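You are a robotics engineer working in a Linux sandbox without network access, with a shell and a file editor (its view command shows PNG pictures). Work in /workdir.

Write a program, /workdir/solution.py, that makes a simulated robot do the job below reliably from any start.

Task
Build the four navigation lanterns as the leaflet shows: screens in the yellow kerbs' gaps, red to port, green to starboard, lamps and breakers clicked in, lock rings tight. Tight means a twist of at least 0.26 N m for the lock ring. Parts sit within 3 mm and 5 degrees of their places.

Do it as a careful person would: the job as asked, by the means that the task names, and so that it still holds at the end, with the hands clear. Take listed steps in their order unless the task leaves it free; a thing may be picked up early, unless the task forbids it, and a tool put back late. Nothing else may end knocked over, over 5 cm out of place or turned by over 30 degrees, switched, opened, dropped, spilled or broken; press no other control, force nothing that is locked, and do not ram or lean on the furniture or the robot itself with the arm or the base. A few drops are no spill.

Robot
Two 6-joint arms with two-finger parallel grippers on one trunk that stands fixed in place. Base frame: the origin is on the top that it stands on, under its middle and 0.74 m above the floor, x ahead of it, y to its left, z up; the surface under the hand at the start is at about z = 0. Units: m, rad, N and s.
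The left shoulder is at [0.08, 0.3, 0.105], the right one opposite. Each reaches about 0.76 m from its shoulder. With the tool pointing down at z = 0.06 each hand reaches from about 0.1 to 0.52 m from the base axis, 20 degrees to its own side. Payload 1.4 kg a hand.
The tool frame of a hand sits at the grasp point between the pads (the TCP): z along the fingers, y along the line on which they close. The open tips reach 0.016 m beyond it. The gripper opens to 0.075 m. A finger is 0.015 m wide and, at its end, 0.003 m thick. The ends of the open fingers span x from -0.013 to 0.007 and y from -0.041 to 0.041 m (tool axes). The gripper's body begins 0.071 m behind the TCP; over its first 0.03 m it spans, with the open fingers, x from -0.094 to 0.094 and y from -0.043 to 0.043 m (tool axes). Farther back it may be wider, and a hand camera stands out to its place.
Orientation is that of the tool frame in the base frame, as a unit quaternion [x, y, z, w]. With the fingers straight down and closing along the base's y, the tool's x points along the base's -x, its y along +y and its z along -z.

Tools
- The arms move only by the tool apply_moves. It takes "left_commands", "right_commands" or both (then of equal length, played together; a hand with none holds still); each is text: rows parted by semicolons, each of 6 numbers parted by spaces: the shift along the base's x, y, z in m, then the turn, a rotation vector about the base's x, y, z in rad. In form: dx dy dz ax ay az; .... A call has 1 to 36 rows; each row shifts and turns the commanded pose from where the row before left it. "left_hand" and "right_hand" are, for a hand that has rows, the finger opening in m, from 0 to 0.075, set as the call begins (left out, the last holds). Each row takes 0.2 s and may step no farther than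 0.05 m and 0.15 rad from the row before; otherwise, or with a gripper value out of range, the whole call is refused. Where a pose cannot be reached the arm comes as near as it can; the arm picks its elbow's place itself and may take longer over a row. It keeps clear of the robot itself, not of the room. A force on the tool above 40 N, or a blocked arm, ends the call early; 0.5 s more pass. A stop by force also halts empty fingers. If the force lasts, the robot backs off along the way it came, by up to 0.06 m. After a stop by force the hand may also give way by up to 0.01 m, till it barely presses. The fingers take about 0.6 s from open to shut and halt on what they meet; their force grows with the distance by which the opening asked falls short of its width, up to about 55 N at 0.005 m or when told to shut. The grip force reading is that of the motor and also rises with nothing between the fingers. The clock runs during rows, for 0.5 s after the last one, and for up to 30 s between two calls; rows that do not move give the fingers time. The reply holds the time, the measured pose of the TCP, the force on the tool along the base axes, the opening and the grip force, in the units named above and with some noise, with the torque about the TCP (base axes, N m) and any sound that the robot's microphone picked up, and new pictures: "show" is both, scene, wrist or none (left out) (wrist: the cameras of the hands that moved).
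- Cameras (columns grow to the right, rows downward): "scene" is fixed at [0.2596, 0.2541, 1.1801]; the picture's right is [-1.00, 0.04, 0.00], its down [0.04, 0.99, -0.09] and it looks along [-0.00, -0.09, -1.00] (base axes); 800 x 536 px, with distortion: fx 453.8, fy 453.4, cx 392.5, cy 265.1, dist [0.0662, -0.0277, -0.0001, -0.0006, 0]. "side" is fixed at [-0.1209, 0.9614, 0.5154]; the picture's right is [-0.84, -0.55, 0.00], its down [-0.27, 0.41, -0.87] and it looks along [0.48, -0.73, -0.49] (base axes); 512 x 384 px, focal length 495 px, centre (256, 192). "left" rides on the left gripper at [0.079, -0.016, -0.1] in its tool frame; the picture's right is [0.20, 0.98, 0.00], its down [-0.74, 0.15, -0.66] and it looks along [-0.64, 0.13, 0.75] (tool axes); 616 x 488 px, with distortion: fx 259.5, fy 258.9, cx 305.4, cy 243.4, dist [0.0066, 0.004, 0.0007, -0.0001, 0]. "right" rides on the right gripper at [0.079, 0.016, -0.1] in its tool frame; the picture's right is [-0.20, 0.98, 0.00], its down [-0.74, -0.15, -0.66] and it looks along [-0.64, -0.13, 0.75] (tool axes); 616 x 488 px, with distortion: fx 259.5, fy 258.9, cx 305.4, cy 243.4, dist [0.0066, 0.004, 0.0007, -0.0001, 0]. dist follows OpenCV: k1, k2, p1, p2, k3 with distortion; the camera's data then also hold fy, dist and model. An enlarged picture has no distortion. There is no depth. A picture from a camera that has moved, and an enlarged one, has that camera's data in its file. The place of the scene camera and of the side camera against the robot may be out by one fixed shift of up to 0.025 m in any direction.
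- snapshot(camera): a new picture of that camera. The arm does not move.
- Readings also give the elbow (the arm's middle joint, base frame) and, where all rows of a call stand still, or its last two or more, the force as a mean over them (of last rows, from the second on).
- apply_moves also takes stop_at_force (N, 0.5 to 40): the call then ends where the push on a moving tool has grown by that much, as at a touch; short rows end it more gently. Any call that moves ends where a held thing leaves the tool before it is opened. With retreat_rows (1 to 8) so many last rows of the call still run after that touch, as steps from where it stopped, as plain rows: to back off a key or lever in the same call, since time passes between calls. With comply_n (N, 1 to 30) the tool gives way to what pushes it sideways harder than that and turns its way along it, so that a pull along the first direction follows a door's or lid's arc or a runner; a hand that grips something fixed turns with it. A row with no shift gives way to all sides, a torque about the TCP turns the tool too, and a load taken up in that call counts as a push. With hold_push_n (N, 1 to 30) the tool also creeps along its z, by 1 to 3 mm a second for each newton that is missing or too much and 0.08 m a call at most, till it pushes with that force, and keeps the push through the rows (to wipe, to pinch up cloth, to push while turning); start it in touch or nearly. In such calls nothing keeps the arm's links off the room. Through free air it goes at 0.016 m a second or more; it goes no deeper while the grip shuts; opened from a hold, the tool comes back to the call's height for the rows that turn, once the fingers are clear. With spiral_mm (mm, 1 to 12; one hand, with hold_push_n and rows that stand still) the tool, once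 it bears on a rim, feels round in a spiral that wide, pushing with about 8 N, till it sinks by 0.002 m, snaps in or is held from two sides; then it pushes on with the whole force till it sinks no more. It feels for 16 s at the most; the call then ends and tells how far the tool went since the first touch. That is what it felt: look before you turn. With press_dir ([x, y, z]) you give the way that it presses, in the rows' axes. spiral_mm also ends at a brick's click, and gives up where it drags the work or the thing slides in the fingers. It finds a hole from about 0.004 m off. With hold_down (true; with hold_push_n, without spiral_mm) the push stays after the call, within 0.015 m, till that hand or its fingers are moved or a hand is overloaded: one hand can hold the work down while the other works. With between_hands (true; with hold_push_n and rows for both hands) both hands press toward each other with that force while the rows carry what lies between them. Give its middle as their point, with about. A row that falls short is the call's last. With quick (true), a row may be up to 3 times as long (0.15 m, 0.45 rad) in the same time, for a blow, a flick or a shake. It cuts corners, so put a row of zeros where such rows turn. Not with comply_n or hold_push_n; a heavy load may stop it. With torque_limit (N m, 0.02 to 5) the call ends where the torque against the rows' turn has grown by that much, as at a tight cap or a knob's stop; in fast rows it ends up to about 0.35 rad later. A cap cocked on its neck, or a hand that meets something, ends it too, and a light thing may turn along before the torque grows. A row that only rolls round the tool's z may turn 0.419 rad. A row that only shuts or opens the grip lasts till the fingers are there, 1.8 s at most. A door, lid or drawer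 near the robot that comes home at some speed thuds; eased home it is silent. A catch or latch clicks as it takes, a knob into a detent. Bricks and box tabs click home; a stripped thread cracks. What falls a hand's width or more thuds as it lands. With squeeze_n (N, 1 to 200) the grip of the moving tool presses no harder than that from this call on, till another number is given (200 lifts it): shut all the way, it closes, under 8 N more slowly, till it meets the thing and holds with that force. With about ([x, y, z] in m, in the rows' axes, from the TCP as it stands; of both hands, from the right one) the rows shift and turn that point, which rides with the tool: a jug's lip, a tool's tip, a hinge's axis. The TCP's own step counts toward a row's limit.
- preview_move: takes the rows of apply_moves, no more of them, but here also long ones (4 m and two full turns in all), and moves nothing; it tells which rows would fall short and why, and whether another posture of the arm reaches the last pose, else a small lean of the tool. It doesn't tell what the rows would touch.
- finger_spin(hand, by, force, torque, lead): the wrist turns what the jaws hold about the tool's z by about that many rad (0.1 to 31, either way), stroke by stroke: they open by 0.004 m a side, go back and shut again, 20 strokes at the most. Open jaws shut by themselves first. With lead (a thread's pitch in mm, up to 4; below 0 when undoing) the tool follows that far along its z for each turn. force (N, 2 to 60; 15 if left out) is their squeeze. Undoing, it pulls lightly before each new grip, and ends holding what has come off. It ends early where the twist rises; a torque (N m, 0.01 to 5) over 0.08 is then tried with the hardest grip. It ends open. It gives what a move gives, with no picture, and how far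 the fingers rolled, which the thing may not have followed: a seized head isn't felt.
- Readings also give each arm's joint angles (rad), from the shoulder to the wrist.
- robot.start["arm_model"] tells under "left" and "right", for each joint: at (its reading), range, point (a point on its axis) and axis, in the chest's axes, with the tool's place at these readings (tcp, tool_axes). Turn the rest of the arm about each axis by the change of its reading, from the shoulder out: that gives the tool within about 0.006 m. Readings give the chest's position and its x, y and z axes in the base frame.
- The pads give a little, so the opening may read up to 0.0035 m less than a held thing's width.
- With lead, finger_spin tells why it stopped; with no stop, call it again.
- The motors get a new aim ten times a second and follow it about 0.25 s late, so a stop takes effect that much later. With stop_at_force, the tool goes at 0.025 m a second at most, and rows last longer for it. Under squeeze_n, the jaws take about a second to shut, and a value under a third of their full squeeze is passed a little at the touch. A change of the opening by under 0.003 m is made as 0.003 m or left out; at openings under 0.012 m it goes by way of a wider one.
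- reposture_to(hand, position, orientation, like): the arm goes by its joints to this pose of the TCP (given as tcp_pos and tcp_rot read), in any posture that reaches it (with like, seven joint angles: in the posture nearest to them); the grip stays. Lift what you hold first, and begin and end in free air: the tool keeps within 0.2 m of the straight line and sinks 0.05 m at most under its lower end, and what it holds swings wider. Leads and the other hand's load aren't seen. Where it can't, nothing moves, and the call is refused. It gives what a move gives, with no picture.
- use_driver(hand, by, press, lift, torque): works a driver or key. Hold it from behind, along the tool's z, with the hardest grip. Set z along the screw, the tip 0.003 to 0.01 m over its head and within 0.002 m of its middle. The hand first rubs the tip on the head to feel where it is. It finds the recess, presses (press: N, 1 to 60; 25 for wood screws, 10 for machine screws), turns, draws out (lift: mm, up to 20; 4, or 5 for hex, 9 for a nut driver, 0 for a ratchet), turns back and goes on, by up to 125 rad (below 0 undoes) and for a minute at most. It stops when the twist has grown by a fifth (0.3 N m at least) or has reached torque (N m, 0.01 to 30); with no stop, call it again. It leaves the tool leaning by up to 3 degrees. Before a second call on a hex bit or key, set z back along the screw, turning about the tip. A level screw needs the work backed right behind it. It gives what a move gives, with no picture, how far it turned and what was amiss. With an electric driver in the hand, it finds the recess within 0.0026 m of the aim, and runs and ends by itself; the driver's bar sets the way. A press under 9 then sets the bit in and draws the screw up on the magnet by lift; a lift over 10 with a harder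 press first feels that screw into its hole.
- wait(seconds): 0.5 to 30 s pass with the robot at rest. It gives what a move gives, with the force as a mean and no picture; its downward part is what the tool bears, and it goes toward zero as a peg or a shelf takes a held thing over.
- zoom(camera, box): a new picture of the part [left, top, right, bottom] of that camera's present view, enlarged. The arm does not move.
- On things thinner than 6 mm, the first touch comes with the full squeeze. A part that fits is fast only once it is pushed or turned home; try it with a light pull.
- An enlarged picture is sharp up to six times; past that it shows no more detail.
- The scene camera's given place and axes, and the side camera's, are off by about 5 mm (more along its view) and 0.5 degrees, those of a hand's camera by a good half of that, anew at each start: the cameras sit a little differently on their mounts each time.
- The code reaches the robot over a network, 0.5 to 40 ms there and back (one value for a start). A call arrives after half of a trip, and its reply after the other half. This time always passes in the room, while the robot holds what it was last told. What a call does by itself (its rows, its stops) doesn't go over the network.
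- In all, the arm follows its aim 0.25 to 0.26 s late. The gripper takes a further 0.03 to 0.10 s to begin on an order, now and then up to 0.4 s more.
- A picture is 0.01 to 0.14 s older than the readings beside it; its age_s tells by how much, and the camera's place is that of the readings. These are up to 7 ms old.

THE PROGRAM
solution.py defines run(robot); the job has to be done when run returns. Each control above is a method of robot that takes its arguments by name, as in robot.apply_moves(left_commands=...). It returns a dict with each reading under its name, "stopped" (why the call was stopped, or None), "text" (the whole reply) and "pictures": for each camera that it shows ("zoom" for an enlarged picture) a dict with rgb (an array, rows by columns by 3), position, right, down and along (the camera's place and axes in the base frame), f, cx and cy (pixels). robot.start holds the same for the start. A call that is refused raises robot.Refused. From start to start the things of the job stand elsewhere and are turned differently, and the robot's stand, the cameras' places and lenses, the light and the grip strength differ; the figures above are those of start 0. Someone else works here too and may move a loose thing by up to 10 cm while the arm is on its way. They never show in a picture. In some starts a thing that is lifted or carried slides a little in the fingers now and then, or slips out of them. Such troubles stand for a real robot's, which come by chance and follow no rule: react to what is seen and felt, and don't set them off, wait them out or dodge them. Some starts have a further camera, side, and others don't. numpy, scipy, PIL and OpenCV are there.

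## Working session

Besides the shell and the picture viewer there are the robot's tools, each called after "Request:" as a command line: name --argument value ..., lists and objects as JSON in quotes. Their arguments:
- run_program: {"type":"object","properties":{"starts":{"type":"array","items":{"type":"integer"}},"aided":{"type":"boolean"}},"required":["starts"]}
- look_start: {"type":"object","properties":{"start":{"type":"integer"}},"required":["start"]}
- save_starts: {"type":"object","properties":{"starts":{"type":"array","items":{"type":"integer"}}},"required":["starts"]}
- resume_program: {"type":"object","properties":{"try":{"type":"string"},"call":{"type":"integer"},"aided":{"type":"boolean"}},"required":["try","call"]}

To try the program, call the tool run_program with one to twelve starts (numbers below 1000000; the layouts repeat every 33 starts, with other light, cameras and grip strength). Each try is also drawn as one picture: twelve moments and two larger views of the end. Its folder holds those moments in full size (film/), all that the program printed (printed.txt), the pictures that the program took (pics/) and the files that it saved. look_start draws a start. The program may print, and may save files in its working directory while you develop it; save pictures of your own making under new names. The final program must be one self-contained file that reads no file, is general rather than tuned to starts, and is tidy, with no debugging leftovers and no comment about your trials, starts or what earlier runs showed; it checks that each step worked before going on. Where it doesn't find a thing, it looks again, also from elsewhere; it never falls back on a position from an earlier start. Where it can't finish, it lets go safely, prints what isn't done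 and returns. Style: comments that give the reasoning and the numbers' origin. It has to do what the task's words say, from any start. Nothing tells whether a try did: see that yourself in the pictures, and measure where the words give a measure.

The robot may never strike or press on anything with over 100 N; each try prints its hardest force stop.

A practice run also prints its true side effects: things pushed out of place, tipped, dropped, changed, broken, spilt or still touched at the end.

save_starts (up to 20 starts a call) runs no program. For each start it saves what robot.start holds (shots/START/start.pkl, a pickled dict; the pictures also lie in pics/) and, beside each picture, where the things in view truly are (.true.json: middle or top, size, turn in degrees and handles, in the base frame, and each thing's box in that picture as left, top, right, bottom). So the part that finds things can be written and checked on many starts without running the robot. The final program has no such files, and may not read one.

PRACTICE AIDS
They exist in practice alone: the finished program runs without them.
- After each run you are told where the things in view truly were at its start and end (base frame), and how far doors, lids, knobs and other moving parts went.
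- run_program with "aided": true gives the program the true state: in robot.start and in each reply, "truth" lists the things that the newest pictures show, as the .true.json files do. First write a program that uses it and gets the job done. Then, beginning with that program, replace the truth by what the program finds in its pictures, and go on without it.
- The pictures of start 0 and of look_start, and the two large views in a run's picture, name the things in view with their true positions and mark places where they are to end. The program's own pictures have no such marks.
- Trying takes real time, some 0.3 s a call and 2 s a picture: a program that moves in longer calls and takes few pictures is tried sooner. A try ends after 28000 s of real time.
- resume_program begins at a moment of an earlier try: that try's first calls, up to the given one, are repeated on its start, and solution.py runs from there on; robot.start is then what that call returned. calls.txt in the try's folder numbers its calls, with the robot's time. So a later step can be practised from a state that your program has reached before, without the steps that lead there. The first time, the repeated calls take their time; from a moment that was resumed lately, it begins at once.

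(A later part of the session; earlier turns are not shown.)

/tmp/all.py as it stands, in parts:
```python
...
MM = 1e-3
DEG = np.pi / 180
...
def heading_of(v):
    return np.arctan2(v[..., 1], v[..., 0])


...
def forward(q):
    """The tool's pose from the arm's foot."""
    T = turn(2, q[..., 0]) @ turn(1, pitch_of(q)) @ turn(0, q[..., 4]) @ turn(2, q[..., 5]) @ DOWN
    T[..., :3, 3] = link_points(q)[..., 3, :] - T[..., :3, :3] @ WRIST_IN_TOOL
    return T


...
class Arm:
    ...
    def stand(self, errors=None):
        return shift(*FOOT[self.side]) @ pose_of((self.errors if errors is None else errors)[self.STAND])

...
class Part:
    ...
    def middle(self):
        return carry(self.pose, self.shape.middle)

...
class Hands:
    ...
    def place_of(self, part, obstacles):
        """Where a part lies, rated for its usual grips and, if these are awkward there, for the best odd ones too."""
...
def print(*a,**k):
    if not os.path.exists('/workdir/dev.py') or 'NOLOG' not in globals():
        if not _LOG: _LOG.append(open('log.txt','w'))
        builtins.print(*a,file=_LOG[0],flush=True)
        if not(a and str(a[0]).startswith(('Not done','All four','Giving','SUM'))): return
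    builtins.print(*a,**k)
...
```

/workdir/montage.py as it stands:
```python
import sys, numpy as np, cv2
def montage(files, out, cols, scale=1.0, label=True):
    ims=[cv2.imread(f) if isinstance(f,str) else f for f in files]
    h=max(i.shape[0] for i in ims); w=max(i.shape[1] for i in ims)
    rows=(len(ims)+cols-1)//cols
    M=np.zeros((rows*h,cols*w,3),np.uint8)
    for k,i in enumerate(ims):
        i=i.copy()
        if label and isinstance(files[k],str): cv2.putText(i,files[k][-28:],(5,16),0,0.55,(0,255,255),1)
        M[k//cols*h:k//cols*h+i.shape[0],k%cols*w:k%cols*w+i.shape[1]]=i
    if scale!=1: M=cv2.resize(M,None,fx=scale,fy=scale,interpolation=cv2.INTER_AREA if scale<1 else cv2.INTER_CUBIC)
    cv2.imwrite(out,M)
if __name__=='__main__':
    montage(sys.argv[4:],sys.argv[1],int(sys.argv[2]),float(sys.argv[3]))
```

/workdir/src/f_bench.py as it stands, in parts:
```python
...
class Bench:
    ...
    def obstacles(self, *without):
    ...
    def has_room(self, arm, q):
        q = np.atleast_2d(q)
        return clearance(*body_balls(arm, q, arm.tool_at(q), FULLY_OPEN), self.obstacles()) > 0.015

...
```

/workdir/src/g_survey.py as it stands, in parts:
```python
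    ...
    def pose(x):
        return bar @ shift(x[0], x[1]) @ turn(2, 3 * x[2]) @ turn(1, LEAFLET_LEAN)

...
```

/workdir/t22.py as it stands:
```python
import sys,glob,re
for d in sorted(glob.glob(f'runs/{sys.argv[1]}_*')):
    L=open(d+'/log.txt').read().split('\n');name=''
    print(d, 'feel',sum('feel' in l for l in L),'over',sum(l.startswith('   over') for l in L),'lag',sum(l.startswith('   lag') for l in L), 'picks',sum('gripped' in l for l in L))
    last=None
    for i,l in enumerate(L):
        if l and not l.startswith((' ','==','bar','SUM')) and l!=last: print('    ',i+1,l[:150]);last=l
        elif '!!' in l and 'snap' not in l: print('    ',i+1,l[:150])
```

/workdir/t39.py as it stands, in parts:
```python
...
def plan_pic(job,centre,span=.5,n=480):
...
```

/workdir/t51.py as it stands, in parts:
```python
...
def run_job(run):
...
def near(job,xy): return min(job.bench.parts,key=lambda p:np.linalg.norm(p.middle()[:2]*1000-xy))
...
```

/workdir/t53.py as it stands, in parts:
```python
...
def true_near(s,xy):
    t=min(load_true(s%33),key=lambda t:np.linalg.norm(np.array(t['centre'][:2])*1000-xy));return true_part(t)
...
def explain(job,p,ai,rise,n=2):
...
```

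Request:
run_program --starts '[42,47,48,52,41,51,53,54,55,56,61,59]'

```text
start 42: the program ran to its end; ended at 2314 s after 1482 calls; force stops 0; side effects: none; picture: runs/023_start42/film.png
truly, at the start (base frame, m): wide light screen middle [0.153, 0.137, 0.018], turned -1.0 degrees; red lantern lens middle [0.441, -0.14, 0.025], turned 87.0 degrees; narrow light screen middle [0.303, 0.385, 0.018], turned -88.0 degrees; clear lantern lens middle [0.452, -0.038, 0.025], turned -113.0 degrees; medium light screen middle [0.084, 0.652, 0.018], turned 47.0 degrees; clear lantern lens middle [0.279, -0.373, 0.025], turned 27.0 degrees; wide light screen middle [0.386, 0.434, 0.018], turned 151.0 degrees; green lantern lens middle [0.041, -0.163, 0.025], turned 57.0 degrees; lantern lamp middle [0.453, 0.545, 0.009], turned -82.0 degrees; lock ring middle [0.463, 0.465, 0.007], turned -172.0 degrees; three amp blade breaker middle [0.277, -0.213, 0.022], turned -68.0 degrees; lantern lamp middle [0.414, 0.625, 0.009], turned -33.0 degrees; lock ring middle [0.374, 0.535, 0.007], turned 163.0 degrees; ten amp blade breaker middle [0.243, -0.13, 0.022], turned -68.0 degrees; lantern lamp middle [0.444, 0.689, 0.009], turned 145.0 degrees; lock ring middle [0.121, 0.438, 0.007], turned -77.0 degrees
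truly, at the end (base frame, m): wide light screen middle [0.333, 0.018, 0.054], turned 124.0 degrees; red lantern lens middle [0.334, 0.285, 0.061], turned 98.0 degrees; narrow light screen middle [0.324, 0.195, 0.054], turned 180.0 degrees; clear lantern lens middle [0.334, 0.194, 0.061], turned 170.0 degrees; medium light screen middle [0.339, 0.105, 0.054], turned 0.0 degrees; clear lantern lens middle [0.334, 0.105, 0.061], turned 133.0 degrees; wide light screen middle [0.333, 0.282, 0.054], turned -124.0 degrees; green lantern lens middle [0.335, 0.015, 0.061], turned -89.0 degrees; lock ring middle [0.334, 0.285, 0.036], turned 87.0 degrees; three amp blade breaker middle [0.278, 0.015, 0.039], turned -90.0 degrees; lantern lamp middle [0.334, 0.015, 0.047], turned 115.0 degrees; lock ring middle [0.334, 0.105, 0.036], turned 106.0 degrees; ten amp blade breaker middle [0.278, 0.195, 0.039], turned 89.0 degrees; lantern lamp middle [0.334, 0.285, 0.047], turned 114.0 degrees; lock ring middle [0.334, 0.015, 0.036], turned 47.0 degrees; five amp blade breaker middle [0.278, 0.105, 0.039], turned 90.0 degrees
All four lanterns are built.

start 47: the program ran to its end; ended at 2324 s after 1493 calls; force stops 1, the hardest at 40 N; side effects: none; picture: runs/023_start47/film.png
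truly, at the start (base frame, m): wide light screen middle [0.453, 0.579, 0.018], turned -69.0 degrees; red lantern lens middle [0.048, 0.103, 0.025], turned 86.0 degrees; narrow light screen middle [0.384, 0.327, 0.018], turned 56.0 degrees; clear lantern lens middle [0.146, -0.19, 0.025], turned -33.0 degrees; medium light screen middle [0.627, 0.407, 0.018], turned 108.0 degrees; clear lantern lens middle [0.359, -0.047, 0.025], turned 80.0 degrees; wide light screen middle [0.406, 0.371, 0.018], turned -120.0 degrees; green lantern lens middle [0.274, -0.089, 0.025], turned 32.0 degrees; lantern lamp middle [0.302, 0.346, 0.009], turned -95.0 degrees; lock ring middle [0.477, 0.037, 0.007], turned -177.0 degrees; three amp blade breaker middle [0.127, -0.03, 0.022], turned -118.0 degrees; lantern lamp middle [0.661, 0.22, 0.009], turned -170.0 degrees; lock ring middle [0.765, 0.226, 0.007], turned 153.0 degrees; ten amp blade breaker middle [0.169, 0.05, 0.022], turned -118.0 degrees; lantern lamp middle [0.576, 0.203, 0.009], turned -87.0 degrees; lock ring middle [0.718, 0.421, 0.007], turned -74.0 degrees
truly, at the end (base frame, m): wide light screen middle [0.318, 0.061, 0.054], turned 78.0 degrees; red lantern lens middle [0.508, 0.248, 0.061], turned -133.0 degrees; narrow light screen middle [0.438, 0.192, 0.054], turned 135.0 degrees; clear lantern lens middle [0.381, 0.121, 0.061], turned 162.0 degrees; medium light screen middle [0.385, 0.116, 0.054], turned -45.0 degrees; clear lantern lens middle [0.445, 0.185, 0.061], turned 78.0 degrees; wide light screen middle [0.506, 0.247, 0.054], turned -168.0 degrees; green lantern lens middle [0.316, 0.057, 0.061], turned 80.0 degrees; lantern lamp middle [0.445, 0.185, 0.047], turned 97.0 degrees; lock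 ring middle [0.508, 0.248, 0.036], turned 156.0 degrees; three amp blade breaker middle [0.278, 0.097, 0.039], turned -134.0 degrees; lantern lamp middle [0.317, 0.057, 0.047], turned -55.0 degrees; lock ring middle [0.81, 0.22, 0.007], turned 153.0 degrees; ten amp blade breaker middle [0.405, 0.224, 0.039], turned -136.0 degrees; lantern lamp middle [0.381, 0.121, 0.047], turned 100.0 degrees; lock ring middle [0.381, 0.121, 0.036], turned -154.0 degrees
Not done: starboard lock ring.

start 48: the program ran to its end; ended at 1803 s after 1113 calls; force stops 0; side effects: none; picture: runs/023_start48/film.png
truly, at the start (base frame, m): wide light screen middle [0.363, 0.215, 0.018], turned 103.0 degrees; red lantern lens middle [0.617, -0.36, 0.025], turned 151.0 degrees; narrow light screen middle [-0.066, 0.086, 0.018], turned 58.0 degrees; clear lantern lens middle [0.648, -0.247, 0.025], turned 50.0 degrees; medium light screen middle [0.531, -0.074, 0.018], turned -44.0 degrees; clear lantern lens middle [0.59, -0.182, 0.025], turned -59.0 degrees; wide light screen middle [0.196, -0.165, 0.018], turned -103.0 degrees; green lantern lens middle [0.779, -0.224, 0.025], turned -147.0 degrees; lantern lamp middle [0.29, 0.045, 0.009], turned 79.0 degrees; lock ring middle [0.414, -0.032, 0.007], turned -37.0 degrees; three amp blade breaker middle [0.422, -0.462, 0.022], turned -21.0 degrees; lantern lamp middle [0.294, 0.149, 0.009], turned -84.0 degrees; lock ring middle [0.137, 0.129, 0.007], turned -1.0 degrees; ten amp blade breaker middle [0.337, -0.431, 0.022], turned -21.0 degrees; lantern lamp middle [0.0, 0.175, 0.009], turned 131.0 degrees; lock ring middle [0.221, 0.351, 0.007], turned 100.0 degrees
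truly, at the end (base frame, m): wide light screen middle [0.363, 0.215, 0.018], turned 103.0 degrees; red lantern lens middle [0.318, -0.057, 0.061], turned -153.0 degrees; narrow light screen middle [0.374, -0.129, 0.054], turned -135.0 degrees; clear lantern lens middle [0.445, -0.185, 0.061], turned 109.0 degrees; medium light screen middle [0.448, -0.181, 0.054], turned 46.0 degrees; clear lantern lens middle [0.381, -0.121, 0.061], turned -45.0 degrees; wide light screen middle [0.319, -0.061, 0.054], turned -80.0 degrees; green lantern lens middle [0.779, -0.224, 0.025], turned -147.0 degrees; lantern lamp middle [0.445, -0.185, 0.047], turned -129.0 degrees; lock ring middle [0.317, -0.057, 0.036], turned -90.0 degrees; three amp blade breaker middle [0.469, -0.288, 0.039], turned 136.0 degrees; lantern lamp middle [0.317, -0.057, 0.047], turned 27.0 degrees; lock ring middle [0.381, -0.121, 0.036], turned -134.0 degrees; ten amp blade breaker middle [0.342, -0.161, 0.039], turned -46.0 degrees; lantern lamp middle [0.0, 0.175, 0.009], turned 131.0 degrees; lock ring middle [0.221, 0.351, 0.007], turned 100.0 degrees
Not done: starboard lamp, starboard wide screen, starboard lens, starboard lock ring.

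start 52: the program ran to its end; ended at 2322 s after 1581 calls; force stops 0; side effects: none; picture: runs/023_start52/film.png
truly, at the start (base frame, m): wide light screen middle [0.414, 0.375, 0.018], turned -159.0 degrees; red lantern lens middle [0.084, -0.155, 0.025], turned 126.0 degrees; narrow light screen middle [0.357, 0.071, 0.018], turned 145.0 degrees; clear lantern lens middle [0.306, -0.561, 0.025], turned -122.0 degrees; medium light screen middle [0.325, 0.146, 0.018], turned -80.0 degrees; clear lantern lens middle [0.438, -0.416, 0.025], turned -68.0 degrees; wide light screen middle [0.185, -0.176, 0.018], turned 17.0 degrees; green lantern lens middle [0.492, -0.163, 0.025], turned 113.0 degrees; lantern lamp middle [0.494, 0.172, 0.009], turned -112.0 degrees; lock ring middle [0.458, 0.039, 0.007], turned 173.0 degrees; three amp blade breaker middle [0.211, -0.54, 0.022], turned -81.0 degrees; lantern lamp middle [0.199, 0.016, 0.009], turned 98.0 degrees; lock ring middle [0.415, 0.15, 0.007], turned 145.0 degrees; ten amp blade breaker middle [0.198, -0.451, 0.022], turned -81.0 degrees; lantern lamp middle [0.145, 0.337, 0.009], turned 112.0 degrees; lock ring middle [0.339, 0.395, 0.007], turned -112.0 degrees
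truly, at the end (base frame, m): wide light screen middle [0.331, -0.018, 0.054], turned -123.0 degrees; red lantern lens middle [0.334, -0.015, 0.061], turned -151.0 degrees; narrow light screen middle [0.322, -0.105, 0.054], turned -179.0 degrees; clear lantern lens middle [0.334, -0.196, 0.061], turned -77.0 degrees; medium light screen middle [0.338, -0.195, 0.054], turned -1.0 degrees; clear lantern lens middle [0.334, -0.106, 0.061], turned -53.0 degrees; green lantern lens middle [0.334, -0.285, 0.061], turned 147.0 degrees; lantern lamp middle [0.334, -0.195, 0.047], turned -177.0 degrees; lock ring middle [0.334, -0.195, 0.036], turned 104.0 degrees; three amp blade breaker middle [0.278, -0.285, 0.039], turned -88.0 degrees; lantern lamp middle [0.334, -0.105, 0.047], turned 167.0 degrees; lock ring middle [0.334, -0.015, 0.036], turned 103.0 degrees; ten amp blade breaker middle [0.278, -0.105, 0.039], turned -90.0 degrees; lantern lamp middle [0.334, -0.285, 0.047], turned 44.0 degrees; lock ring middle [0.334, -0.285, 0.036], turned 73.0 degrees; five amp blade breaker middle [0.278, -0.195, 0.039], turned -91.0 degrees
All four lanterns are built.

start 41: the program ran to its end; ended at 2001 s after 1324 calls; force stops 0; side effects: none; picture: runs/023_start41/film.png
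truly, at the start (base frame, m): wide light screen middle [0.403, 0.407, 0.018], turned 92.0 degrees; red lantern lens middle [0.431, -0.278, 0.025], turned -59.0 degrees; narrow light screen middle [0.166, 0.295, 0.018], turned 154.0 degrees; clear lantern lens middle [0.173, -0.193, 0.025], turned 96.0 degrees; medium light screen middle [0.363, 0.506, 0.018], turned 95.0 degrees; clear lantern lens middle [0.129, -0.039, 0.025], turned -60.0 degrees; wide light screen middle [0.471, 0.064, 0.018], turned -117.0 degrees; green lantern lens middle [0.327, -0.306, 0.025], turned 151.0 degrees; lantern lamp middle [0.15, 0.223, 0.009], turned -123.0 degrees; lock ring middle [0.138, 0.141, 0.007], turned -48.0 degrees; three amp blade breaker middle [0.242, -0.302, 0.022], turned -90.0 degrees; lantern lamp middle [0.41, 0.315, 0.009], turned -45.0 degrees; lock ring middle [0.603, 0.301, 0.007], turned 86.0 degrees; ten amp blade breaker middle [0.242, -0.213, 0.022], turned -90.0 degrees; lantern lamp middle [0.401, 0.101, 0.009], turned 148.0 degrees; lock ring middle [0.495, 0.588, 0.007], turned 90.0 degrees
truly, at the end (base frame, m): wide light screen middle [0.332, 0.182, 0.054], turned -123.0 degrees; red lantern lens middle [0.334, 0.184, 0.061], turned 11.0 degrees; narrow light screen middle [0.323, 0.094, 0.054], turned 180.0 degrees; clear lantern lens middle [0.334, 0.006, 0.061], turned 80.0 degrees; medium light screen middle [0.338, 0.005, 0.054], turned 0.0 degrees; clear lantern lens middle [0.334, 0.094, 0.061], turned 14.0 degrees; green lantern lens middle [0.333, -0.085, 0.061], turned -177.0 degrees; lantern lamp middle [0.334, -0.085, 0.047], turned -90.0 degrees; lock ring middle [0.334, 0.185, 0.036], turned -29.0 degrees; three amp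 blade breaker middle [0.278, -0.085, 0.039], turned -89.0 degrees; lantern lamp middle [0.334, 0.005, 0.047], turned 43.0 degrees; lock ring middle [0.334, -0.085, 0.036], turned 13.0 degrees; ten amp blade breaker middle [0.278, 0.095, 0.039], turned -89.0 degrees; lantern lamp middle [0.334, 0.095, 0.047], turned -144.0 degrees; lock ring middle [0.334, 0.005, 0.036], turned -12.0 degrees; five amp blade breaker middle [0.278, 0.005, 0.039], turned 91.0 degrees
All four lanterns are built.

start 51: the program ran to its end; ended at 1875 s after 1207 calls; force stops 0; side effects: none; picture: runs/023_start51/film.png
truly, at the start (base frame, m): wide light screen middle [0.178, -0.048, 0.018], turned -38.0 degrees; red lantern lens middle [0.071, -0.1, 0.025], turned -171.0 degrees; narrow light screen middle [0.473, 0.34, 0.018], turned -99.0 degrees; clear lantern lens middle [0.437, -0.255, 0.025], turned -99.0 degrees; medium light screen middle [0.56, 0.36, 0.018], turned 129.0 degrees; clear lantern lens middle [0.263, -0.5, 0.025], turned -27.0 degrees; wide light screen middle [0.255, 0.601, 0.018], turned -53.0 degrees; green lantern lens middle [0.165, -0.121, 0.025], turned 130.0 degrees; lantern lamp middle [0.422, 0.221, 0.009], turned 143.0 degrees; lock ring middle [0.421, 0.06, 0.007], turned 37.0 degrees; three amp blade breaker middle [0.23, -0.349, 0.022], turned -92.0 degrees; lantern lamp middle [0.166, 0.416, 0.009], turned 106.0 degrees; lock ring middle [0.408, 0.316, 0.007], turned 91.0 degrees; ten amp blade breaker middle [0.233, -0.259, 0.022], turned -92.0 degrees; lantern lamp middle [0.127, 0.098, 0.009], turned -21.0 degrees; lock ring middle [0.39, 0.429, 0.007], turned 9.0 degrees
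truly, at the end (base frame, m): wide light screen middle [0.332, -0.082, 0.054], turned 123.0 degrees; red lantern lens middle [0.334, 0.185, 0.061], turned -116.0 degrees; narrow light screen middle [0.128, 0.113, 0.006], turned -72.0 degrees; clear lantern lens middle [0.334, 0.005, 0.061], turned -107.0 degrees; medium light screen middle [0.338, 0.005, 0.054], turned 0.0 degrees; clear lantern lens middle [0.263, -0.5, 0.025], turned -27.0 degrees; wide light screen middle [0.331, 0.181, 0.054], turned -124.0 degrees; green lantern lens middle [0.334, -0.085, 0.061], turned 103.0 degrees; lantern lamp middle [0.334, 0.005, 0.047], turned -4.0 degrees; lock ring middle [0.334, 0.005, 0.036], turned -19.0 degrees; three amp blade breaker middle [0.278, -0.085, 0.039], turned -90.0 degrees; lantern lamp middle [0.334, 0.095, 0.047], turned 76.0 degrees; lock ring middle [0.334, 0.185, 0.036], turned 64.0 degrees; ten amp blade breaker middle [0.278, 0.095, 0.039], turned -90.0 degrees; lock ring middle [0.39, 0.429, 0.007], turned 9.0 degrees; five amp blade breaker middle [0.278, 0.005, 0.039], turned -90.0 degrees
Not done: masthead narrow screen, masthead lens, masthead lock ring.

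start 53: the program ran to its end; ended at 5008 s after 3265 calls; force stops 0; side effects: none; picture: runs/023_start53/film.png
truly, at the start (base frame, m): wide light screen middle [0.113, 0.065, 0.018], turned -172.0 degrees; red lantern lens middle [0.443, -0.4, 0.025], turned -170.0 degrees; narrow light screen middle [0.398, -0.028, 0.018], turned 18.0 degrees; clear lantern lens middle [0.464, -0.227, 0.025], turned -103.0 degrees; medium light screen middle [0.456, -0.3, 0.018], turned -18.0 degrees; clear lantern lens middle [0.13, -0.371, 0.025], turned 10.0 degrees; wide light screen middle [0.364, 0.319, 0.018], turned -161.0 degrees; green lantern lens middle [0.515, -0.56, 0.025], turned 18.0 degrees; lantern lamp middle [0.075, -0.132, 0.009], turned 44.0 degrees; lock ring middle [0.154, -0.225, 0.007], turned -102.0 degrees; three amp blade breaker middle [0.296, -0.614, 0.022], turned -70.0 degrees; lantern lamp middle [0.142, 0.132, 0.009], turned -12.0 degrees; lock ring middle [0.33, 0.09, 0.007], turned -78.0 degrees; ten amp blade breaker middle [0.265, -0.529, 0.022], turned -70.0 degrees; lantern lamp middle [0.453, -0.117, 0.009], turned -137.0 degrees; lock ring middle [0.438, 0.127, 0.007], turned -147.0 degrees
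truly, at the end (base frame, m): wide light screen middle [0.333, -0.118, 0.054], turned -124.0 degrees; red lantern lens middle [0.334, -0.116, 0.061], turned -99.0 degrees; narrow light screen middle [0.324, -0.205, 0.054], turned 180.0 degrees; clear lantern lens middle [0.334, -0.205, 0.061], turned -178.0 degrees; medium light screen middle [0.339, -0.296, 0.054], turned 0.0 degrees; clear lantern lens middle [0.13, -0.371, 0.025], turned 10.0 degrees; wide light screen middle [0.333, -0.383, 0.054], turned 124.0 degrees; green lantern lens middle [0.334, -0.386, 0.061], turned 36.0 degrees; lantern lamp middle [0.334, -0.115, 0.047], turned 140.0 degrees; lock ring middle [0.334, -0.385, 0.036], turned -53.0 degrees; three amp blade breaker middle [0.294, -0.614, 0.022], turned -70.0 degrees; lantern lamp middle [0.334, -0.385, 0.047], turned -16.0 degrees; lock ring middle [0.334, -0.115, 0.036], turned 100.0 degrees; ten amp blade breaker middle [0.278, -0.205, 0.039], turned -91.0 degrees; lantern lamp middle [0.334, -0.295, 0.047], turned -179.0 degrees; lock ring middle [0.438, 0.127, 0.007], turned -147.0 degrees
Not done: stern lens, stern lock ring, starboard breaker.

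start 54: the program ran to its end; ended at 2043 s after 1383 calls; force stops 0; side effects: none; picture: runs/023_start54/film.png
truly, at the start (base frame, m): wide light screen middle [0.601, 0.662, 0.018], turned -80.0 degrees; red lantern lens middle [0.447, -0.287, 0.025], turned -80.0 degrees; narrow light screen middle [0.161, 0.552, 0.018], turned -15.0 degrees; clear lantern lens middle [0.131, -0.017, 0.025], turned 177.0 degrees; medium light screen middle [0.432, 0.419, 0.018], turned -90.0 degrees; clear lantern lens middle [0.065, 0.125, 0.025], turned 105.0 degrees; wide light screen middle [0.154, 0.419, 0.018], turned -157.0 degrees; green lantern lens middle [0.448, 0.016, 0.025], turned -115.0 degrees; lantern lamp middle [0.164, 0.733, 0.009], turned -98.0 degrees; lock ring middle [0.455, 0.233, 0.007], turned -178.0 degrees; three amp blade breaker middle [0.279, -0.13, 0.022], turned -59.0 degrees; lantern lamp middle [0.108, 0.531, 0.009], turned 107.0 degrees; lock ring middle [0.562, 0.575, 0.007], turned -168.0 degrees; ten amp blade breaker middle [0.232, -0.054, 0.022], turned -59.0 degrees; lantern lamp middle [0.375, 0.79, 0.009], turned -121.0 degrees; lock ring middle [0.343, 0.604, 0.007], turned -66.0 degrees
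truly, at the end (base frame, m): wide light screen middle [0.332, 0.119, 0.054], turned 124.0 degrees; red lantern lens middle [0.334, 0.384, 0.061], turned 50.0 degrees; narrow light screen middle [0.323, 0.294, 0.054], turned 180.0 degrees; clear lantern lens middle [0.333, 0.205, 0.061], turned -109.0 degrees; medium light screen middle [0.338, 0.205, 0.054], turned 0.0 degrees; clear lantern lens middle [0.334, 0.295, 0.061], turned 165.0 degrees; wide light screen middle [0.332, 0.381, 0.054], turned -124.0 degrees; green lantern lens middle [0.333, 0.115, 0.061], turned -140.0 degrees; lantern lamp middle [0.334, 0.205, 0.047], turned 66.0 degrees; lock ring middle [0.334, 0.295, 0.036], turned -114.0 degrees; three amp blade breaker middle [0.278, 0.115, 0.039], turned -89.0 degrees; lantern lamp middle [0.334, 0.385, 0.047], turned 145.0 degrees; lock ring middle [0.334, 0.205, 0.036], turned 137.0 degrees; ten amp blade breaker middle [0.278, 0.295, 0.039], turned 89.0 degrees; lantern lamp middle [0.334, 0.115, 0.047], turned 73.0 degrees; lock ring middle [0.334, 0.385, 0.036], turned -91.0 degrees
All four lanterns are built.

start 55: the program ran to its end; ended at 1966 s after 1321 calls; force stops 0; side effects: none; picture: runs/023_start55/film.png
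truly, at the start (base frame, m): wide light screen middle [0.34, 0.168, 0.018], turned 75.0 degrees; red lantern lens middle [0.092, -0.543, 0.025], turned -8.0 degrees; narrow light screen middle [0.439, -0.074, 0.018], turned -109.0 degrees; clear lantern lens middle [0.449, -0.422, 0.025], turned 54.0 degrees; medium light screen middle [0.198, 0.241, 0.018], turned -115.0 degrees; clear lantern lens middle [0.16, -0.309, 0.025], turned 25.0 degrees; wide light screen middle [0.441, 0.19, 0.018], turned -39.0 degrees; green lantern lens middle [0.297, -0.555, 0.025], turned 174.0 degrees; lantern lamp middle [0.117, -0.049, 0.009], turned -117.0 degrees; lock ring middle [0.462, -0.303, 0.007], turned 169.0 degrees; three amp blade breaker middle [0.177, -0.539, 0.022], turned -92.0 degrees; lantern lamp middle [0.175, 0.136, 0.009], turned -61.0 degrees; lock ring middle [0.442, 0.017, 0.007], turned -24.0 degrees; ten amp blade breaker middle [0.18, -0.449, 0.022], turned -92.0 degrees; lantern lamp middle [0.141, -0.126, 0.009], turned 39.0 degrees; lock ring middle [0.326, 0.06, 0.007], turned -77.0 degrees
truly, at the end (base frame, m): wide light screen middle [0.332, -0.118, 0.054], turned -123.0 degrees; red lantern lens middle [0.335, -0.115, 0.061], turned 138.0 degrees; narrow light screen middle [0.323, -0.206, 0.054], turned 180.0 degrees; clear lantern lens middle [0.334, -0.205, 0.061], turned 68.0 degrees; medium light screen middle [0.339, -0.296, 0.054], turned 0.0 degrees; clear lantern lens middle [0.334, -0.295, 0.061], turned -35.0 degrees; green lantern lens middle [0.334, -0.386, 0.061], turned -108.0 degrees; lantern lamp middle [0.334, -0.205, 0.047], turned 148.0 degrees; lock ring middle [0.334, -0.205, 0.036], turned -114.0 degrees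; three amp blade breaker middle [0.278, -0.385, 0.039], turned -89.0 degrees; lantern lamp middle [0.334, -0.115, 0.047], turned 127.0 degrees; lock ring middle [0.334, -0.295, 0.036], turned 131.0 degrees; ten amp blade breaker middle [0.278, -0.205, 0.039], turned -92.0 degrees; lantern lamp middle [0.334, -0.295, 0.047], turned 97.0 degrees; lock ring middle [0.334, -0.115, 0.036], turned -14.0 degrees; five amp blade breaker middle [0.278, -0.295, 0.039], turned -90.0 degrees
All four lanterns are built.

start 56: the program ran to its end; ended at 2118 s after 1358 calls; force stops 0; side effects: none; picture: runs/023_start56/film.png
truly, at the start (base frame, m): wide light screen middle [0.26, 0.768, 0.018], turned 80.0 degrees; red lantern lens middle [0.467, -0.095, 0.025], turned 155.0 degrees; narrow light screen middle [0.489, 0.714, 0.018], turned -36.0 degrees; clear lantern lens middle [0.337, -0.211, 0.025], turned -156.0 degrees; medium light screen middle [0.429, 0.27, 0.018], turned -86.0 degrees; clear lantern lens middle [0.125, -0.126, 0.025], turned 110.0 degrees; wide light screen middle [0.144, 0.362, 0.018], turned -13.0 degrees; green lantern lens middle [0.439, 0.159, 0.025], turned 137.0 degrees; lantern lamp middle [0.043, 0.556, 0.009], turned -8.0 degrees; lock ring middle [0.422, 0.34, 0.007], turned 164.0 degrees; three amp blade breaker middle [0.243, -0.085, 0.022], turned -96.0 degrees; lantern lamp middle [0.365, 0.712, 0.009], turned 153.0 degrees; lock ring middle [0.097, 0.71, 0.007], turned -129.0 degrees; ten amp blade breaker middle [0.253, 0.005, 0.022], turned -96.0 degrees; lantern lamp middle [0.199, 0.329, 0.009], turned 157.0 degrees; lock ring middle [0.484, 0.636, 0.007], turned 39.0 degrees
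truly, at the end (base frame, m): wide light screen middle [0.333, 0.382, 0.054], turned -124.0 degrees; red lantern lens middle [0.334, 0.385, 0.061], turned -102.0 degrees; narrow light screen middle [0.324, 0.295, 0.054], turned 180.0 degrees; clear lantern lens middle [0.334, 0.204, 0.061], turned -36.0 degrees; medium light screen middle [0.34, 0.204, 0.054], turned -1.0 degrees; clear lantern lens middle [0.334, 0.295, 0.061], turned -144.0 degrees; wide light screen middle [0.136, 0.346, 0.018], turned -12.0 degrees; green lantern lens middle [0.439, 0.159, 0.025], turned 137.0 degrees; lantern lamp middle [0.334, 0.385, 0.047], turned 115.0 degrees; lock ring middle [0.334, 0.385, 0.036], turned -177.0 degrees; three amp blade breaker middle [0.278, 0.115, 0.039], turned -91.0 degrees; lantern lamp middle [0.334, 0.295, 0.047], turned 103.0 degrees; lock ring middle [0.334, 0.205, 0.036], turned 130.0 degrees; ten amp blade breaker middle [0.278, 0.295, 0.039], turned -88.0 degrees; lantern lamp middle [0.334, 0.205, 0.047], turned -120.0 degrees; lock ring middle [0.484, 0.636, 0.007], turned 39.0 degrees
Not done: starboard wide screen, starboard lens, starboard lock ring.

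start 61: the program ran to its end; ended at 1907 s after 1283 calls; force stops 0; side effects: none; picture: runs/023_start61/film.png
truly, at the start (base frame, m): wide light screen middle [0.409, -0.183, 0.018], turned 153.0 degrees; red lantern lens middle [0.138, -0.569, 0.025], turned -140.0 degrees; narrow light screen middle [0.38, 0.003, 0.018], turned 44.0 degrees; clear lantern lens middle [0.464, -0.521, 0.025], turned 61.0 degrees; medium light screen middle [0.058, -0.113, 0.018], turned 88.0 degrees; clear lantern lens middle [0.422, -0.406, 0.025], turned 177.0 degrees; wide light screen middle [0.157, -0.155, 0.018], turned -35.0 degrees; green lantern lens middle [0.246, -0.71, 0.025], turned -7.0 degrees; lantern lamp middle [0.219, 0.223, 0.009], turned -17.0 degrees; lock ring middle [0.469, 0.051, 0.007], turned 83.0 degrees; three amp blade breaker middle [0.232, -0.569, 0.022], turned -97.0 degrees; lantern lamp middle [0.324, 0.016, 0.009], turned -162.0 degrees; lock ring middle [0.068, 0.115, 0.007], turned -105.0 degrees; ten amp blade breaker middle [0.243, -0.48, 0.022], turned -97.0 degrees; lantern lamp middle [0.2, -0.265, 0.009], turned 120.0 degrees; lock ring middle [0.371, 0.151, 0.007], turned 136.0 degrees
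truly, at the end (base frame, m): wide light screen middle [0.333, -0.118, 0.054], turned -124.0 degrees; red lantern lens middle [0.334, -0.115, 0.061], turned -9.0 degrees; narrow light screen middle [0.323, -0.205, 0.054], turned 179.0 degrees; clear lantern lens middle [0.334, -0.295, 0.061], turned 151.0 degrees; medium light screen middle [0.34, -0.295, 0.054], turned 0.0 degrees; clear lantern lens middle [0.335, -0.205, 0.061], turned -112.0 degrees; wide light screen middle [0.332, -0.382, 0.054], turned 125.0 degrees; green lantern lens middle [0.335, -0.385, 0.061], turned -4.0 degrees; lock ring middle [0.334, -0.295, 0.036], turned 29.0 degrees; three amp blade breaker middle [0.278, -0.385, 0.039], turned -88.0 degrees; lantern lamp middle [0.334, -0.295, 0.047], turned 107.0 degrees; lock ring middle [0.334, -0.205, 0.036], turned 156.0 degrees; ten amp blade breaker middle [0.278, -0.205, 0.039], turned -89.0 degrees; lantern lamp middle [0.334, -0.205, 0.047], turned 121.0 degrees; lock ring middle [0.334, -0.385, 0.036], turned -157.0 degrees; five amp blade breaker middle [0.278, -0.295, 0.039], turned -91.0 degrees
All four lanterns are built.

start 59: the program ran to its end; ended at 2116 s after 1190 calls; force stops 0; side effects: none; picture: runs/023_start59/film.png
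truly, at the start (base frame, m): wide light screen middle [0.198, -0.239, 0.018], turned -84.0 degrees; red lantern lens middle [0.464, -0.723, 0.025], turned 105.0 degrees; narrow light screen middle [0.306, 0.179, 0.018], turned -88.0 degrees; clear lantern lens middle [0.167, -0.402, 0.025], turned -101.0 degrees; medium light screen middle [0.455, -0.276, 0.018], turned -113.0 degrees; clear lantern lens middle [0.519, -0.56, 0.025], turned -4.0 degrees; wide light screen middle [0.102, -0.15, 0.018], turned -19.0 degrees; green lantern lens middle [0.41, -0.558, 0.025], turned 41.0 degrees; lantern lamp middle [0.221, -0.076, 0.009], turned 131.0 degrees; lock ring middle [0.334, 0.013, 0.007], turned 16.0 degrees; three amp blade breaker middle [0.141, -0.565, 0.022], turned -70.0 degrees; lantern lamp middle [0.441, -0.075, 0.009], turned 157.0 degrees; lock ring middle [0.435, -0.181, 0.007], turned -162.0 degrees; ten amp blade breaker middle [0.11, -0.481, 0.022], turned -70.0 degrees; lantern lamp middle [0.472, 0.03, 0.009], turned -88.0 degrees; lock ring middle [0.501, 0.133, 0.007], turned 56.0 degrees
truly, at the end (base frame, m): wide light screen middle [0.198, -0.239, 0.018], turned -84.0 degrees; red lantern lens middle [0.334, -0.115, 0.061], turned -154.0 degrees; narrow light screen middle [0.324, -0.205, 0.054], turned 180.0 degrees; clear lantern lens middle [0.335, -0.295, 0.061], turned -131.0 degrees; medium light screen middle [0.339, -0.296, 0.054], turned 0.0 degrees; clear lantern lens middle [0.334, -0.206, 0.061], turned 25.0 degrees; wide light screen middle [0.331, -0.118, 0.054], turned -123.0 degrees; green lantern lens middle [0.41, -0.558, 0.025], turned 41.0 degrees; lantern lamp middle [0.334, -0.385, 0.047], turned 68.0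 degrees; lock ring middle [0.334, -0.115, 0.036], turned -11.0 degrees; three amp blade breaker middle [0.278, -0.385, 0.039], turned 90.0 degrees; lantern lamp middle [0.334, -0.295, 0.047], turned 87.0 degrees; lock ring middle [0.334, -0.205, 0.036], turned 130.0 degrees; ten amp blade breaker middle [0.278, -0.205, 0.039], turned 90.0 degrees; lantern lamp middle [0.334, -0.115, 0.047], turned -116.0 degrees; lock ring middle [0.501, 0.133, 0.007], turned 56.0 degrees
Not done: starboard wide screen, starboard lens, starboard lock ring.
```

```bash
cd /workdir; python t22.py 023 | cut -c1-170
```

```text
runs/023_start41 feel 9 over 20 lag 6 picks 28
     114 starboard lamp: the white lamp is not where it was
     544 gone: ('orange breaker', array([ 0.2, -0.3,  0.0]))
     582 All four lanterns are built.
runs/023_start42 feel 26 over 28 lag 5 picks 28
     37 port lamp: the white lamp is not where it was
     73 stern lamp: the white lamp lies beyond the reach of that grip
     106 port lamp: the fingers came down on something at the white lamp
     135 port lamp: the white lamp lies beyond the reach of that grip
     647 gone: ('purple breaker', array([ 0.3, -0.2,  0.0]))
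     666 All four lanterns are built.
runs/023_start47 feel 20 over 21 lag 32 picks 31
     59 port lamp: the part does not click in
     228 starboard wide screen: the black wide screen lies beyond the reach of that grip
     255 port lens: the red lens is not where it was
     311    !! c639 stopped in row 12 (left hand): the arm was blocked (forearm on the robot's body); the commanded pose is now the measured one
     312 port lens: the left arm stopped: stopped in row 12 (left hand): the arm was blocked (forearm on the robot's body); the commanded pose is now the measu
     463    !! c927 left hand out of reach, approached as far as the arm can: row 12 (row 12: joint 6 at its end (1 is at the shoulder); short by 0.004 m and 0
     464 stern lock ring: the left arm stopped: out of reach
     473    !! c954 left hand out of reach, approached as far as the arm can: row 12 (row 12: joint 6 at its end (1 is at the shoulder); short by 0.003 m and 0
     474 starboard lock ring: the left arm stopped: out of reach
     479    !! c976 stopped in row 3 (left hand): the force on the tool passed its limit at 40 N (the readings are from after the stop); the commanded pose is 
     480 stern lock ring: the left arm stopped: stopped in row 3 (left hand): the force on the tool passed its limit at 40 N (the readings are from after the s
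     488 starboard lock ring: the black lock ring is not where it was
     494 stern lock ring: the black lock ring is not where it was
     500    !! c996 left hand out of reach, approached as far as the arm can: row 12 (row 12: joint 6 at its end (1 is at the shoulder); short by 0.003 m and 0
     501 starboard lock ring: the left arm stopped: out of reach
     581 starboard lock ring: no arm reaches the ring
     673 Not done: starboard lock ring.
runs/023_start48 feel 13 over 17 lag 13 picks 24
     118 starboard lamp: the left arm has no free way there
     120 starboard lamp: the right arm has no free way there
     132 starboard lamp: no arm can bring the part there
     503 Not done: starboard lamp, starboard wide screen, starboard lens, starboard lock ring.
runs/023_start51 feel 12 over 23 lag 3 picks 26
     173    !! c383 stopped in row 8 (left hand): the held thing left the tool; the commanded pose is now the measured one
     174 masthead narrow screen: the left arm stopped: stopped in row 8 (left hand): the held thing left the tool; the commanded pose is now the measured one
     212 masthead narrow screen: no arm can bring the part there
     555 Not done: masthead narrow screen, masthead lens, masthead lock ring.
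runs/023_start52 feel 26 over 28 lag 3 picks 33
     33 port lamp: the fingers came down on something at the white lamp
     94 starboard lamp: the fingers came down on something at the white lamp
     107 the left arm has no free way there
     278 starboard wide screen: the part does not go in
     685 All four lanterns are built.
runs/023_start53 feel 9 over 18 lag 18 picks 26
     78 masthead lamp: the white lamp is not where it was
     96 gone: ('white lamp', array([ 0.4, -0.2,  0.0]))
     300 stern lens: no arm can bring the part there
     460 port lock ring: the fingers came down on something at the black lock ring
     708 starboard breaker: no arm can bring the part there
     848 Not done: stern lens, stern lock ring, starboard breaker.
runs/023_start54 feel 5 over 21 lag 7 picks 31
     76 gone: ('blue narrow screen', array([0.2, 0.5, 0.0]))
     424 stern lock ring: the black lock ring is not where it was
     618 All four lanterns are built.
runs/023_start55 feel 7 over 21 lag 4 picks 29
     388 gone: ('purple breaker', array([ 0.2, -0.5,  0.0]))
     593 All four lanterns are built.
runs/023_start56 feel 2 over 20 lag 5 picks 28
     222 starboard wide screen: the fingers came down on something at the black wide screen
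     251    !! c579 left hand out of reach, approached as far as the arm can: row 1 (row 1: the arm would meet the robot's body; short by 0.006 m and 0.0 rad)
     252 starboard wide screen: the left arm stopped: out of reach
     258 starboard wide screen: the fingers came down on something at the black wide screen
     263    !! c616 left hand out of reach, approached as far as the arm can: row 3 (row 3: the arm would meet the robot's body; short by 0.003 m and 0.0 rad)
     264 starboard wide screen: the left arm stopped: out of reach
     578 Not done: starboard wide screen, starboard lens, starboard lock ring.
runs/023_start59 feel 12 over 20 lag 7 picks 27
     217 starboard wide screen: no arm can bring the part there
     540 Not done: starboard wide screen, starboard lens, starboard lock ring.
runs/023_start61 feel 3 over 20 lag 5 picks 28
     188 stern medium screen: the grey medium screen is not where it was
     584 All four lanterns are built.
```

```bash
cd /workdir; cat t53.py t39.py; sed -n 210,222p runs/023_start59/log.txt | cut -c1-200; grep -n "survey" runs/023_start59/log.txt | head -5 | cut -c1-200
```

```text
from t51 import *
def true_near(s,xy):
    t=min(load_true(s%33),key=lambda t:np.linalg.norm(np.array(t['centre'][:2])*1000-xy));return true_part(t)
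def hard(s,xy):
    job=run_job(f'runs/021_start{s}');p=near(job,xy);b=job.bench
    if s==85: p.pose=shift(.004,-.005)@true_near(s,xy).pose
    for a in job.arms:
        a.parked=next(q for q in map(a.turned_out,(1,.8,.6,.4)) if b.has_room(a,q));a.reading=a.aim=forward(a.parked)
    return job,p
CASES=((81,(7,160)),(85,(145,337)),(108,(41,-167)),(80,(-30,-157)),(80,(765,226)),(80,(718,421)),(81,(779,-224)))
def explain(job,p,ai,rise,n=2):
    arm=job.arms[ai];g=np.r_[p.kind.grips,p.kind.odd_grips].view(np.recarray);obs=job.bench.obstacles(p)
    tools=((p.pose@p.kind.symmetries)[None]@g.pose[:,None]);op=np.broadcast_to(g.opening[:,None],tools.shape[:2]).ravel();db=np.broadcast_to(g.doubt[:,None],tools.shape[:2]).ravel();tools=tools.reshape(-1,4,4)
    ok=(np.abs(tools[:,2,1])<.28)&(lean_of(tools)>105*DEG);tools,op,db=tools[ok],op[ok],db[ok]
    q=arm.joints_for(tools);qo=arm.joints_for(raised(tools,rise));sl=np.minimum(slack_of(q),slack_of(qo))/DEG;ok=sl>-3
    if not ok.any(): return
    tools,op,db,q,qo,sl=(a[ok] for a in(tools,op,db,q,qo,sl))
    c,r=body_balls(arm,q,tools,op);ab=c[...,2]-r
    G=np.c_[sl,clearance(c,r,obs)/MM,ab[:,:16].min(1)/MM,ab[:,16:].min(1)/MM,robot_gap(arm,c,r)/MM,robot_gap(arm,*body_balls(arm,qo,raised(tools,rise),op))/MM]
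    m=(G/[1.2,2.5,.83,2.5,5,5]).min(axis=1)
    for i in np.argsort(-m)[:n]:
        print('    ','LR'[ai],'slack,obs,tips,rest,own,over',G[i],'lean',round(180-lean_of(tools[i])/DEG),'open',round(op[i]/MM),'doubt',round(db[i],1),'q',q[i]/DEG)
if __name__=='__main__':
  for s,xy in CASES:
    job,p=hard(s,xy);b=job.bench
    if p.kind is not LAMPS: b.parts=[o for o in b.parts if o is p or (o.kind is RINGS or o.kind is BREAKERS)]
    pl=job.hands.place_of(p,b.obstacles(p));print(s,p,p.middle()/MM,round(heading_of(p.pose[:3,2])/DEG),pl.rise,pl.costs.min(axis=1))
    for ai in(0,1): explain(job,p,ai,.016)
from t21 import *
def plan_pic(job,centre,span=.5,n=480):
    b=job.bench;k=n/span
    y,x=np.meshgrid(centre[1]+span/2-np.arange(n)/k,centre[0]+span/2-np.arange(n)/k)
    im=np.full((n,n,3),235,np.uint8)
    for z,col in((.002,200),(.02,150),(.06,90)):
        P=np.stack([x,y,0*x+z],-1);d=np.min([o.distance(P) for o in b.obstacles()+robot_stand(job.arms[0])],axis=0);im[d<=0]=col
    px=lambda p:(int((centre[1]+span/2-p[1])*k),int((centre[0]+span/2-p[0])*k))
    for p in b.parts:
        cv2.putText(im,p.kind.name.split()[-1][:4],px(p.middle()),0,.4,(0,0,200),1)
        if abs(p.pose[2,2])<.5: cv2.circle(im,px(p.pose[:3,3]),3,(255,0,0),-1)
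    for a in job.arms:
        for r in (.2,.4,.6,.7): cv2.circle(im,px(a.stand()[:3,3]),int(r*k),(0,160,0) if a.side=='left' else (200,100,0),1)
    return im,px
if __name__=='__main__':
    ims=[]
    for s,xy in((5,(390,-98)),(12,(633,-469)),(14,(672,260)),(15,(730,-228)),(19,(158,348)),(3,(300,0))):
        im,px=plan_pic(state_job(s),np.array(xy)/1000,.6);cv2.putText(im,str(s),(5,25),0,.9,(0,0,0),2);ims.append(im)
    montage(ims,'tmp/m.jpg',3)
   hold #89 c474 0.85 283 [ 0.3 -0.1  0.1  0.1 -0.1  0.1] 
   set down [ 0.2 -0.1 -0.1 -0.0 -0.1 -0.3]
   locate #90 c485 0.92 318 [ 1.1  1.5  0.2  0.1 -0.2 -0.0] 
   at grip [-0.6 -0.1  0.6  0.0  0.3 -0.2]
   gripped 41.1 of 42.0 15.8
   hold #91 c492 0.9 283 [-1.3  0.1  0.4 -0.1 -0.1 -0.0] 
   set down [ 0.1 -0.7  1.1 -0.1 -0.2 -0.3]
starboard wide screen: no arm can bring the part there
== starboard wide screen t=1040 cpu=203
starboard wide screen: no arm can bring the part there
== starboard wide screen t=1040 cpu=233
starboard wide screen: no arm can bring the part there
== starboard wide screen t=1040 cpu=264
27:   survey #25 c65 scene 19 20 ['black wide screen 0.53']
28:   survey #26 c77 scene 20 20 ['black wide screen 0.56']
```

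```bash
cd /workdir; cat > t57.py <<'E'
from t53 import *
from t39 import plan_pic
def hard2(s,xy,true=False,run='023'):
    job=run_job(f'runs/{run}_start{s}');p=near(job,xy);b=job.bench
    if true: p.pose=true_near(s,xy).pose
    for a in job.arms:
        a.parked=next(q for q in map(a.turned_out,(1,.8,.6,.4)) if b.has_room(a,q)) if 0 else a.parked;a.reading=a.aim=forward(a.parked)
    return job,p
C2=((59,(198,-239)),(53,(130,-371)),(53,(296,-614)),(56,(144,362)),(48,(0,175)),(47,(48,103)))
if __name__=='__main__':
  ims=[]
  for s,xy in C2:
    job,p=hard2(s,xy);b=job.bench;im,px=plan_pic(job,np.array(xy)/1000,.4,400);cv2.putText(im,str(s),(5,25),0,.9,(0,0,0),2);ims.append(im)
    pl=job.hands.place_of(p,b.obstacles(p));print(s,p,round(p.score,2),p.middle()/MM,p.pose[:3,2],round(heading_of(p.pose[:3,0])/DEG),pl.rise,pl.costs.min(axis=1),[a.stand()[:3,3]/MM for a in job.arms])
    for ai in(0,1): explain(job,p,ai,.016,1)
  montage(ims,'tmp/m.jpg',3)
E
python t57.py; python montage.py tmp/m2.jpg 2 0.62 runs/023_start59/fit02{5,6}_survey.jpg
```

```text
59 black wide screen 0.56 [ 187.8 -231.3   11.6] [-0.9 -0.5  0.0] 30 0.035 [inf 5.8] [array([ 57.0, 302.1,  -4.0]), array([  61.8, -293.5,   -3.3])]
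     L slack,obs,tips,rest,own,over [ 7.6  9.0  0.3 11.5 18.5 25.5] lean 19 open 48 doubt 1.5 q [-66.3  52.4  56.7  54.9 -16.7  97.9]
     R slack,obs,tips,rest,own,over [22.5  8.7  5.8 17.8 16.2 19.4] lean 15 open 48 doubt 1.5 q [ 28.3   3.3 129.8  59.6  -2.0   2.9]
53 black lock ring 0.91 [ 159.6 -470.9    7.1] [0.0 0.0 1.0] 0 0.035 [inf 0.5] [array([ 79.2, 325.1,   0.1]), array([  72.0, -276.4,   -1.2])]
     R slack,obs,tips,rest,own,over [31.2 30.0  5.0 20.6 60.0 60.0] lean 0 open 72 doubt 0.8 q [-69.7   1.6 127.0  50.9   0.7 -20.8]
53 purple breaker 0.82 [ 304.4 -591.3   22.3] [0.0 0.0 1.0] 30 0.035 [inf 1.0] [array([ 79.2, 325.1,   0.1]), array([  72.0, -276.4,   -1.2])]
     R slack,obs,tips,rest,own,over [16.8 11.9 29.9 45.5 60.0 60.0] lean 0 open 27 doubt 1.6 q [-47.0  30.1  84.2  65.2   0.8  76.4]
56 black wide screen 0.89 [145.8 351.2  18.0] [0.0 0.0 1.0] -15 0.035 [2.4 inf] [array([ 65.9, 289.6,  -1.9]), array([  66.4, -314.8,    0.2])]
     L slack,obs,tips,rest,own,over [ 9.1 24.1 24.6 28.8 34.6 36.7] lean 35 open 20 doubt 2.0 q [ 52.9  11.7 129.2  73.1  -7.9  11.9]
     R slack,obs,tips,rest,own,over [  0.5  -0.0  24.4   8.5 -31.4 -29.3] lean 55 open 20 doubt 2.0 q [77.2 64.7 36.8 25.2 22.7 17.1]
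48 white lamp 0.59 [  2.9 173.4  21.0] [ 0.0  0.0 -1.0] 180 0.035 [ 3.5 12.2] [array([ 56.0, 298.0,  -0.6]), array([  84.0, -300.2,   -6.7])]
     L slack,obs,tips,rest,own,over [13.6  9.4 16.0 25.2 19.6 19.4] lean 25 open 32 doubt 0.8 q [-129.9    6.3  128.6   68.6    7.0  -16.3]
     R slack,obs,tips,rest,own,over [18.0 28.1  4.5 18.1  9.7  8.9] lean 30 open 32 doubt 0.8 q [101.7  32.2  87.2  27.8 -13.5 -24.0]
47 red lens 0.88 [ 44.8 106.4  25.0] [0.0 0.0 1.0] 0 0.035 [0.3 0.3] [array([ 42.7, 302.1,   0.4]), array([  49.2, -297.5,    2.6])]
     L slack,obs,tips,rest,own,over [22.9 30.0 38.8 52.5 42.7 49.3] lean 30 open 49 doubt 1.6 q [-74.0 -22.2 138.4  59.2 -31.5 -72.0]
     R slack,obs,tips,rest,own,over [10.8 30.0 40.8 56.4 43.1 44.6] lean 0 open 49 doubt 1.6 q [ 84.5  33.2  76.0  71.8  -0.3 -67.3]
```

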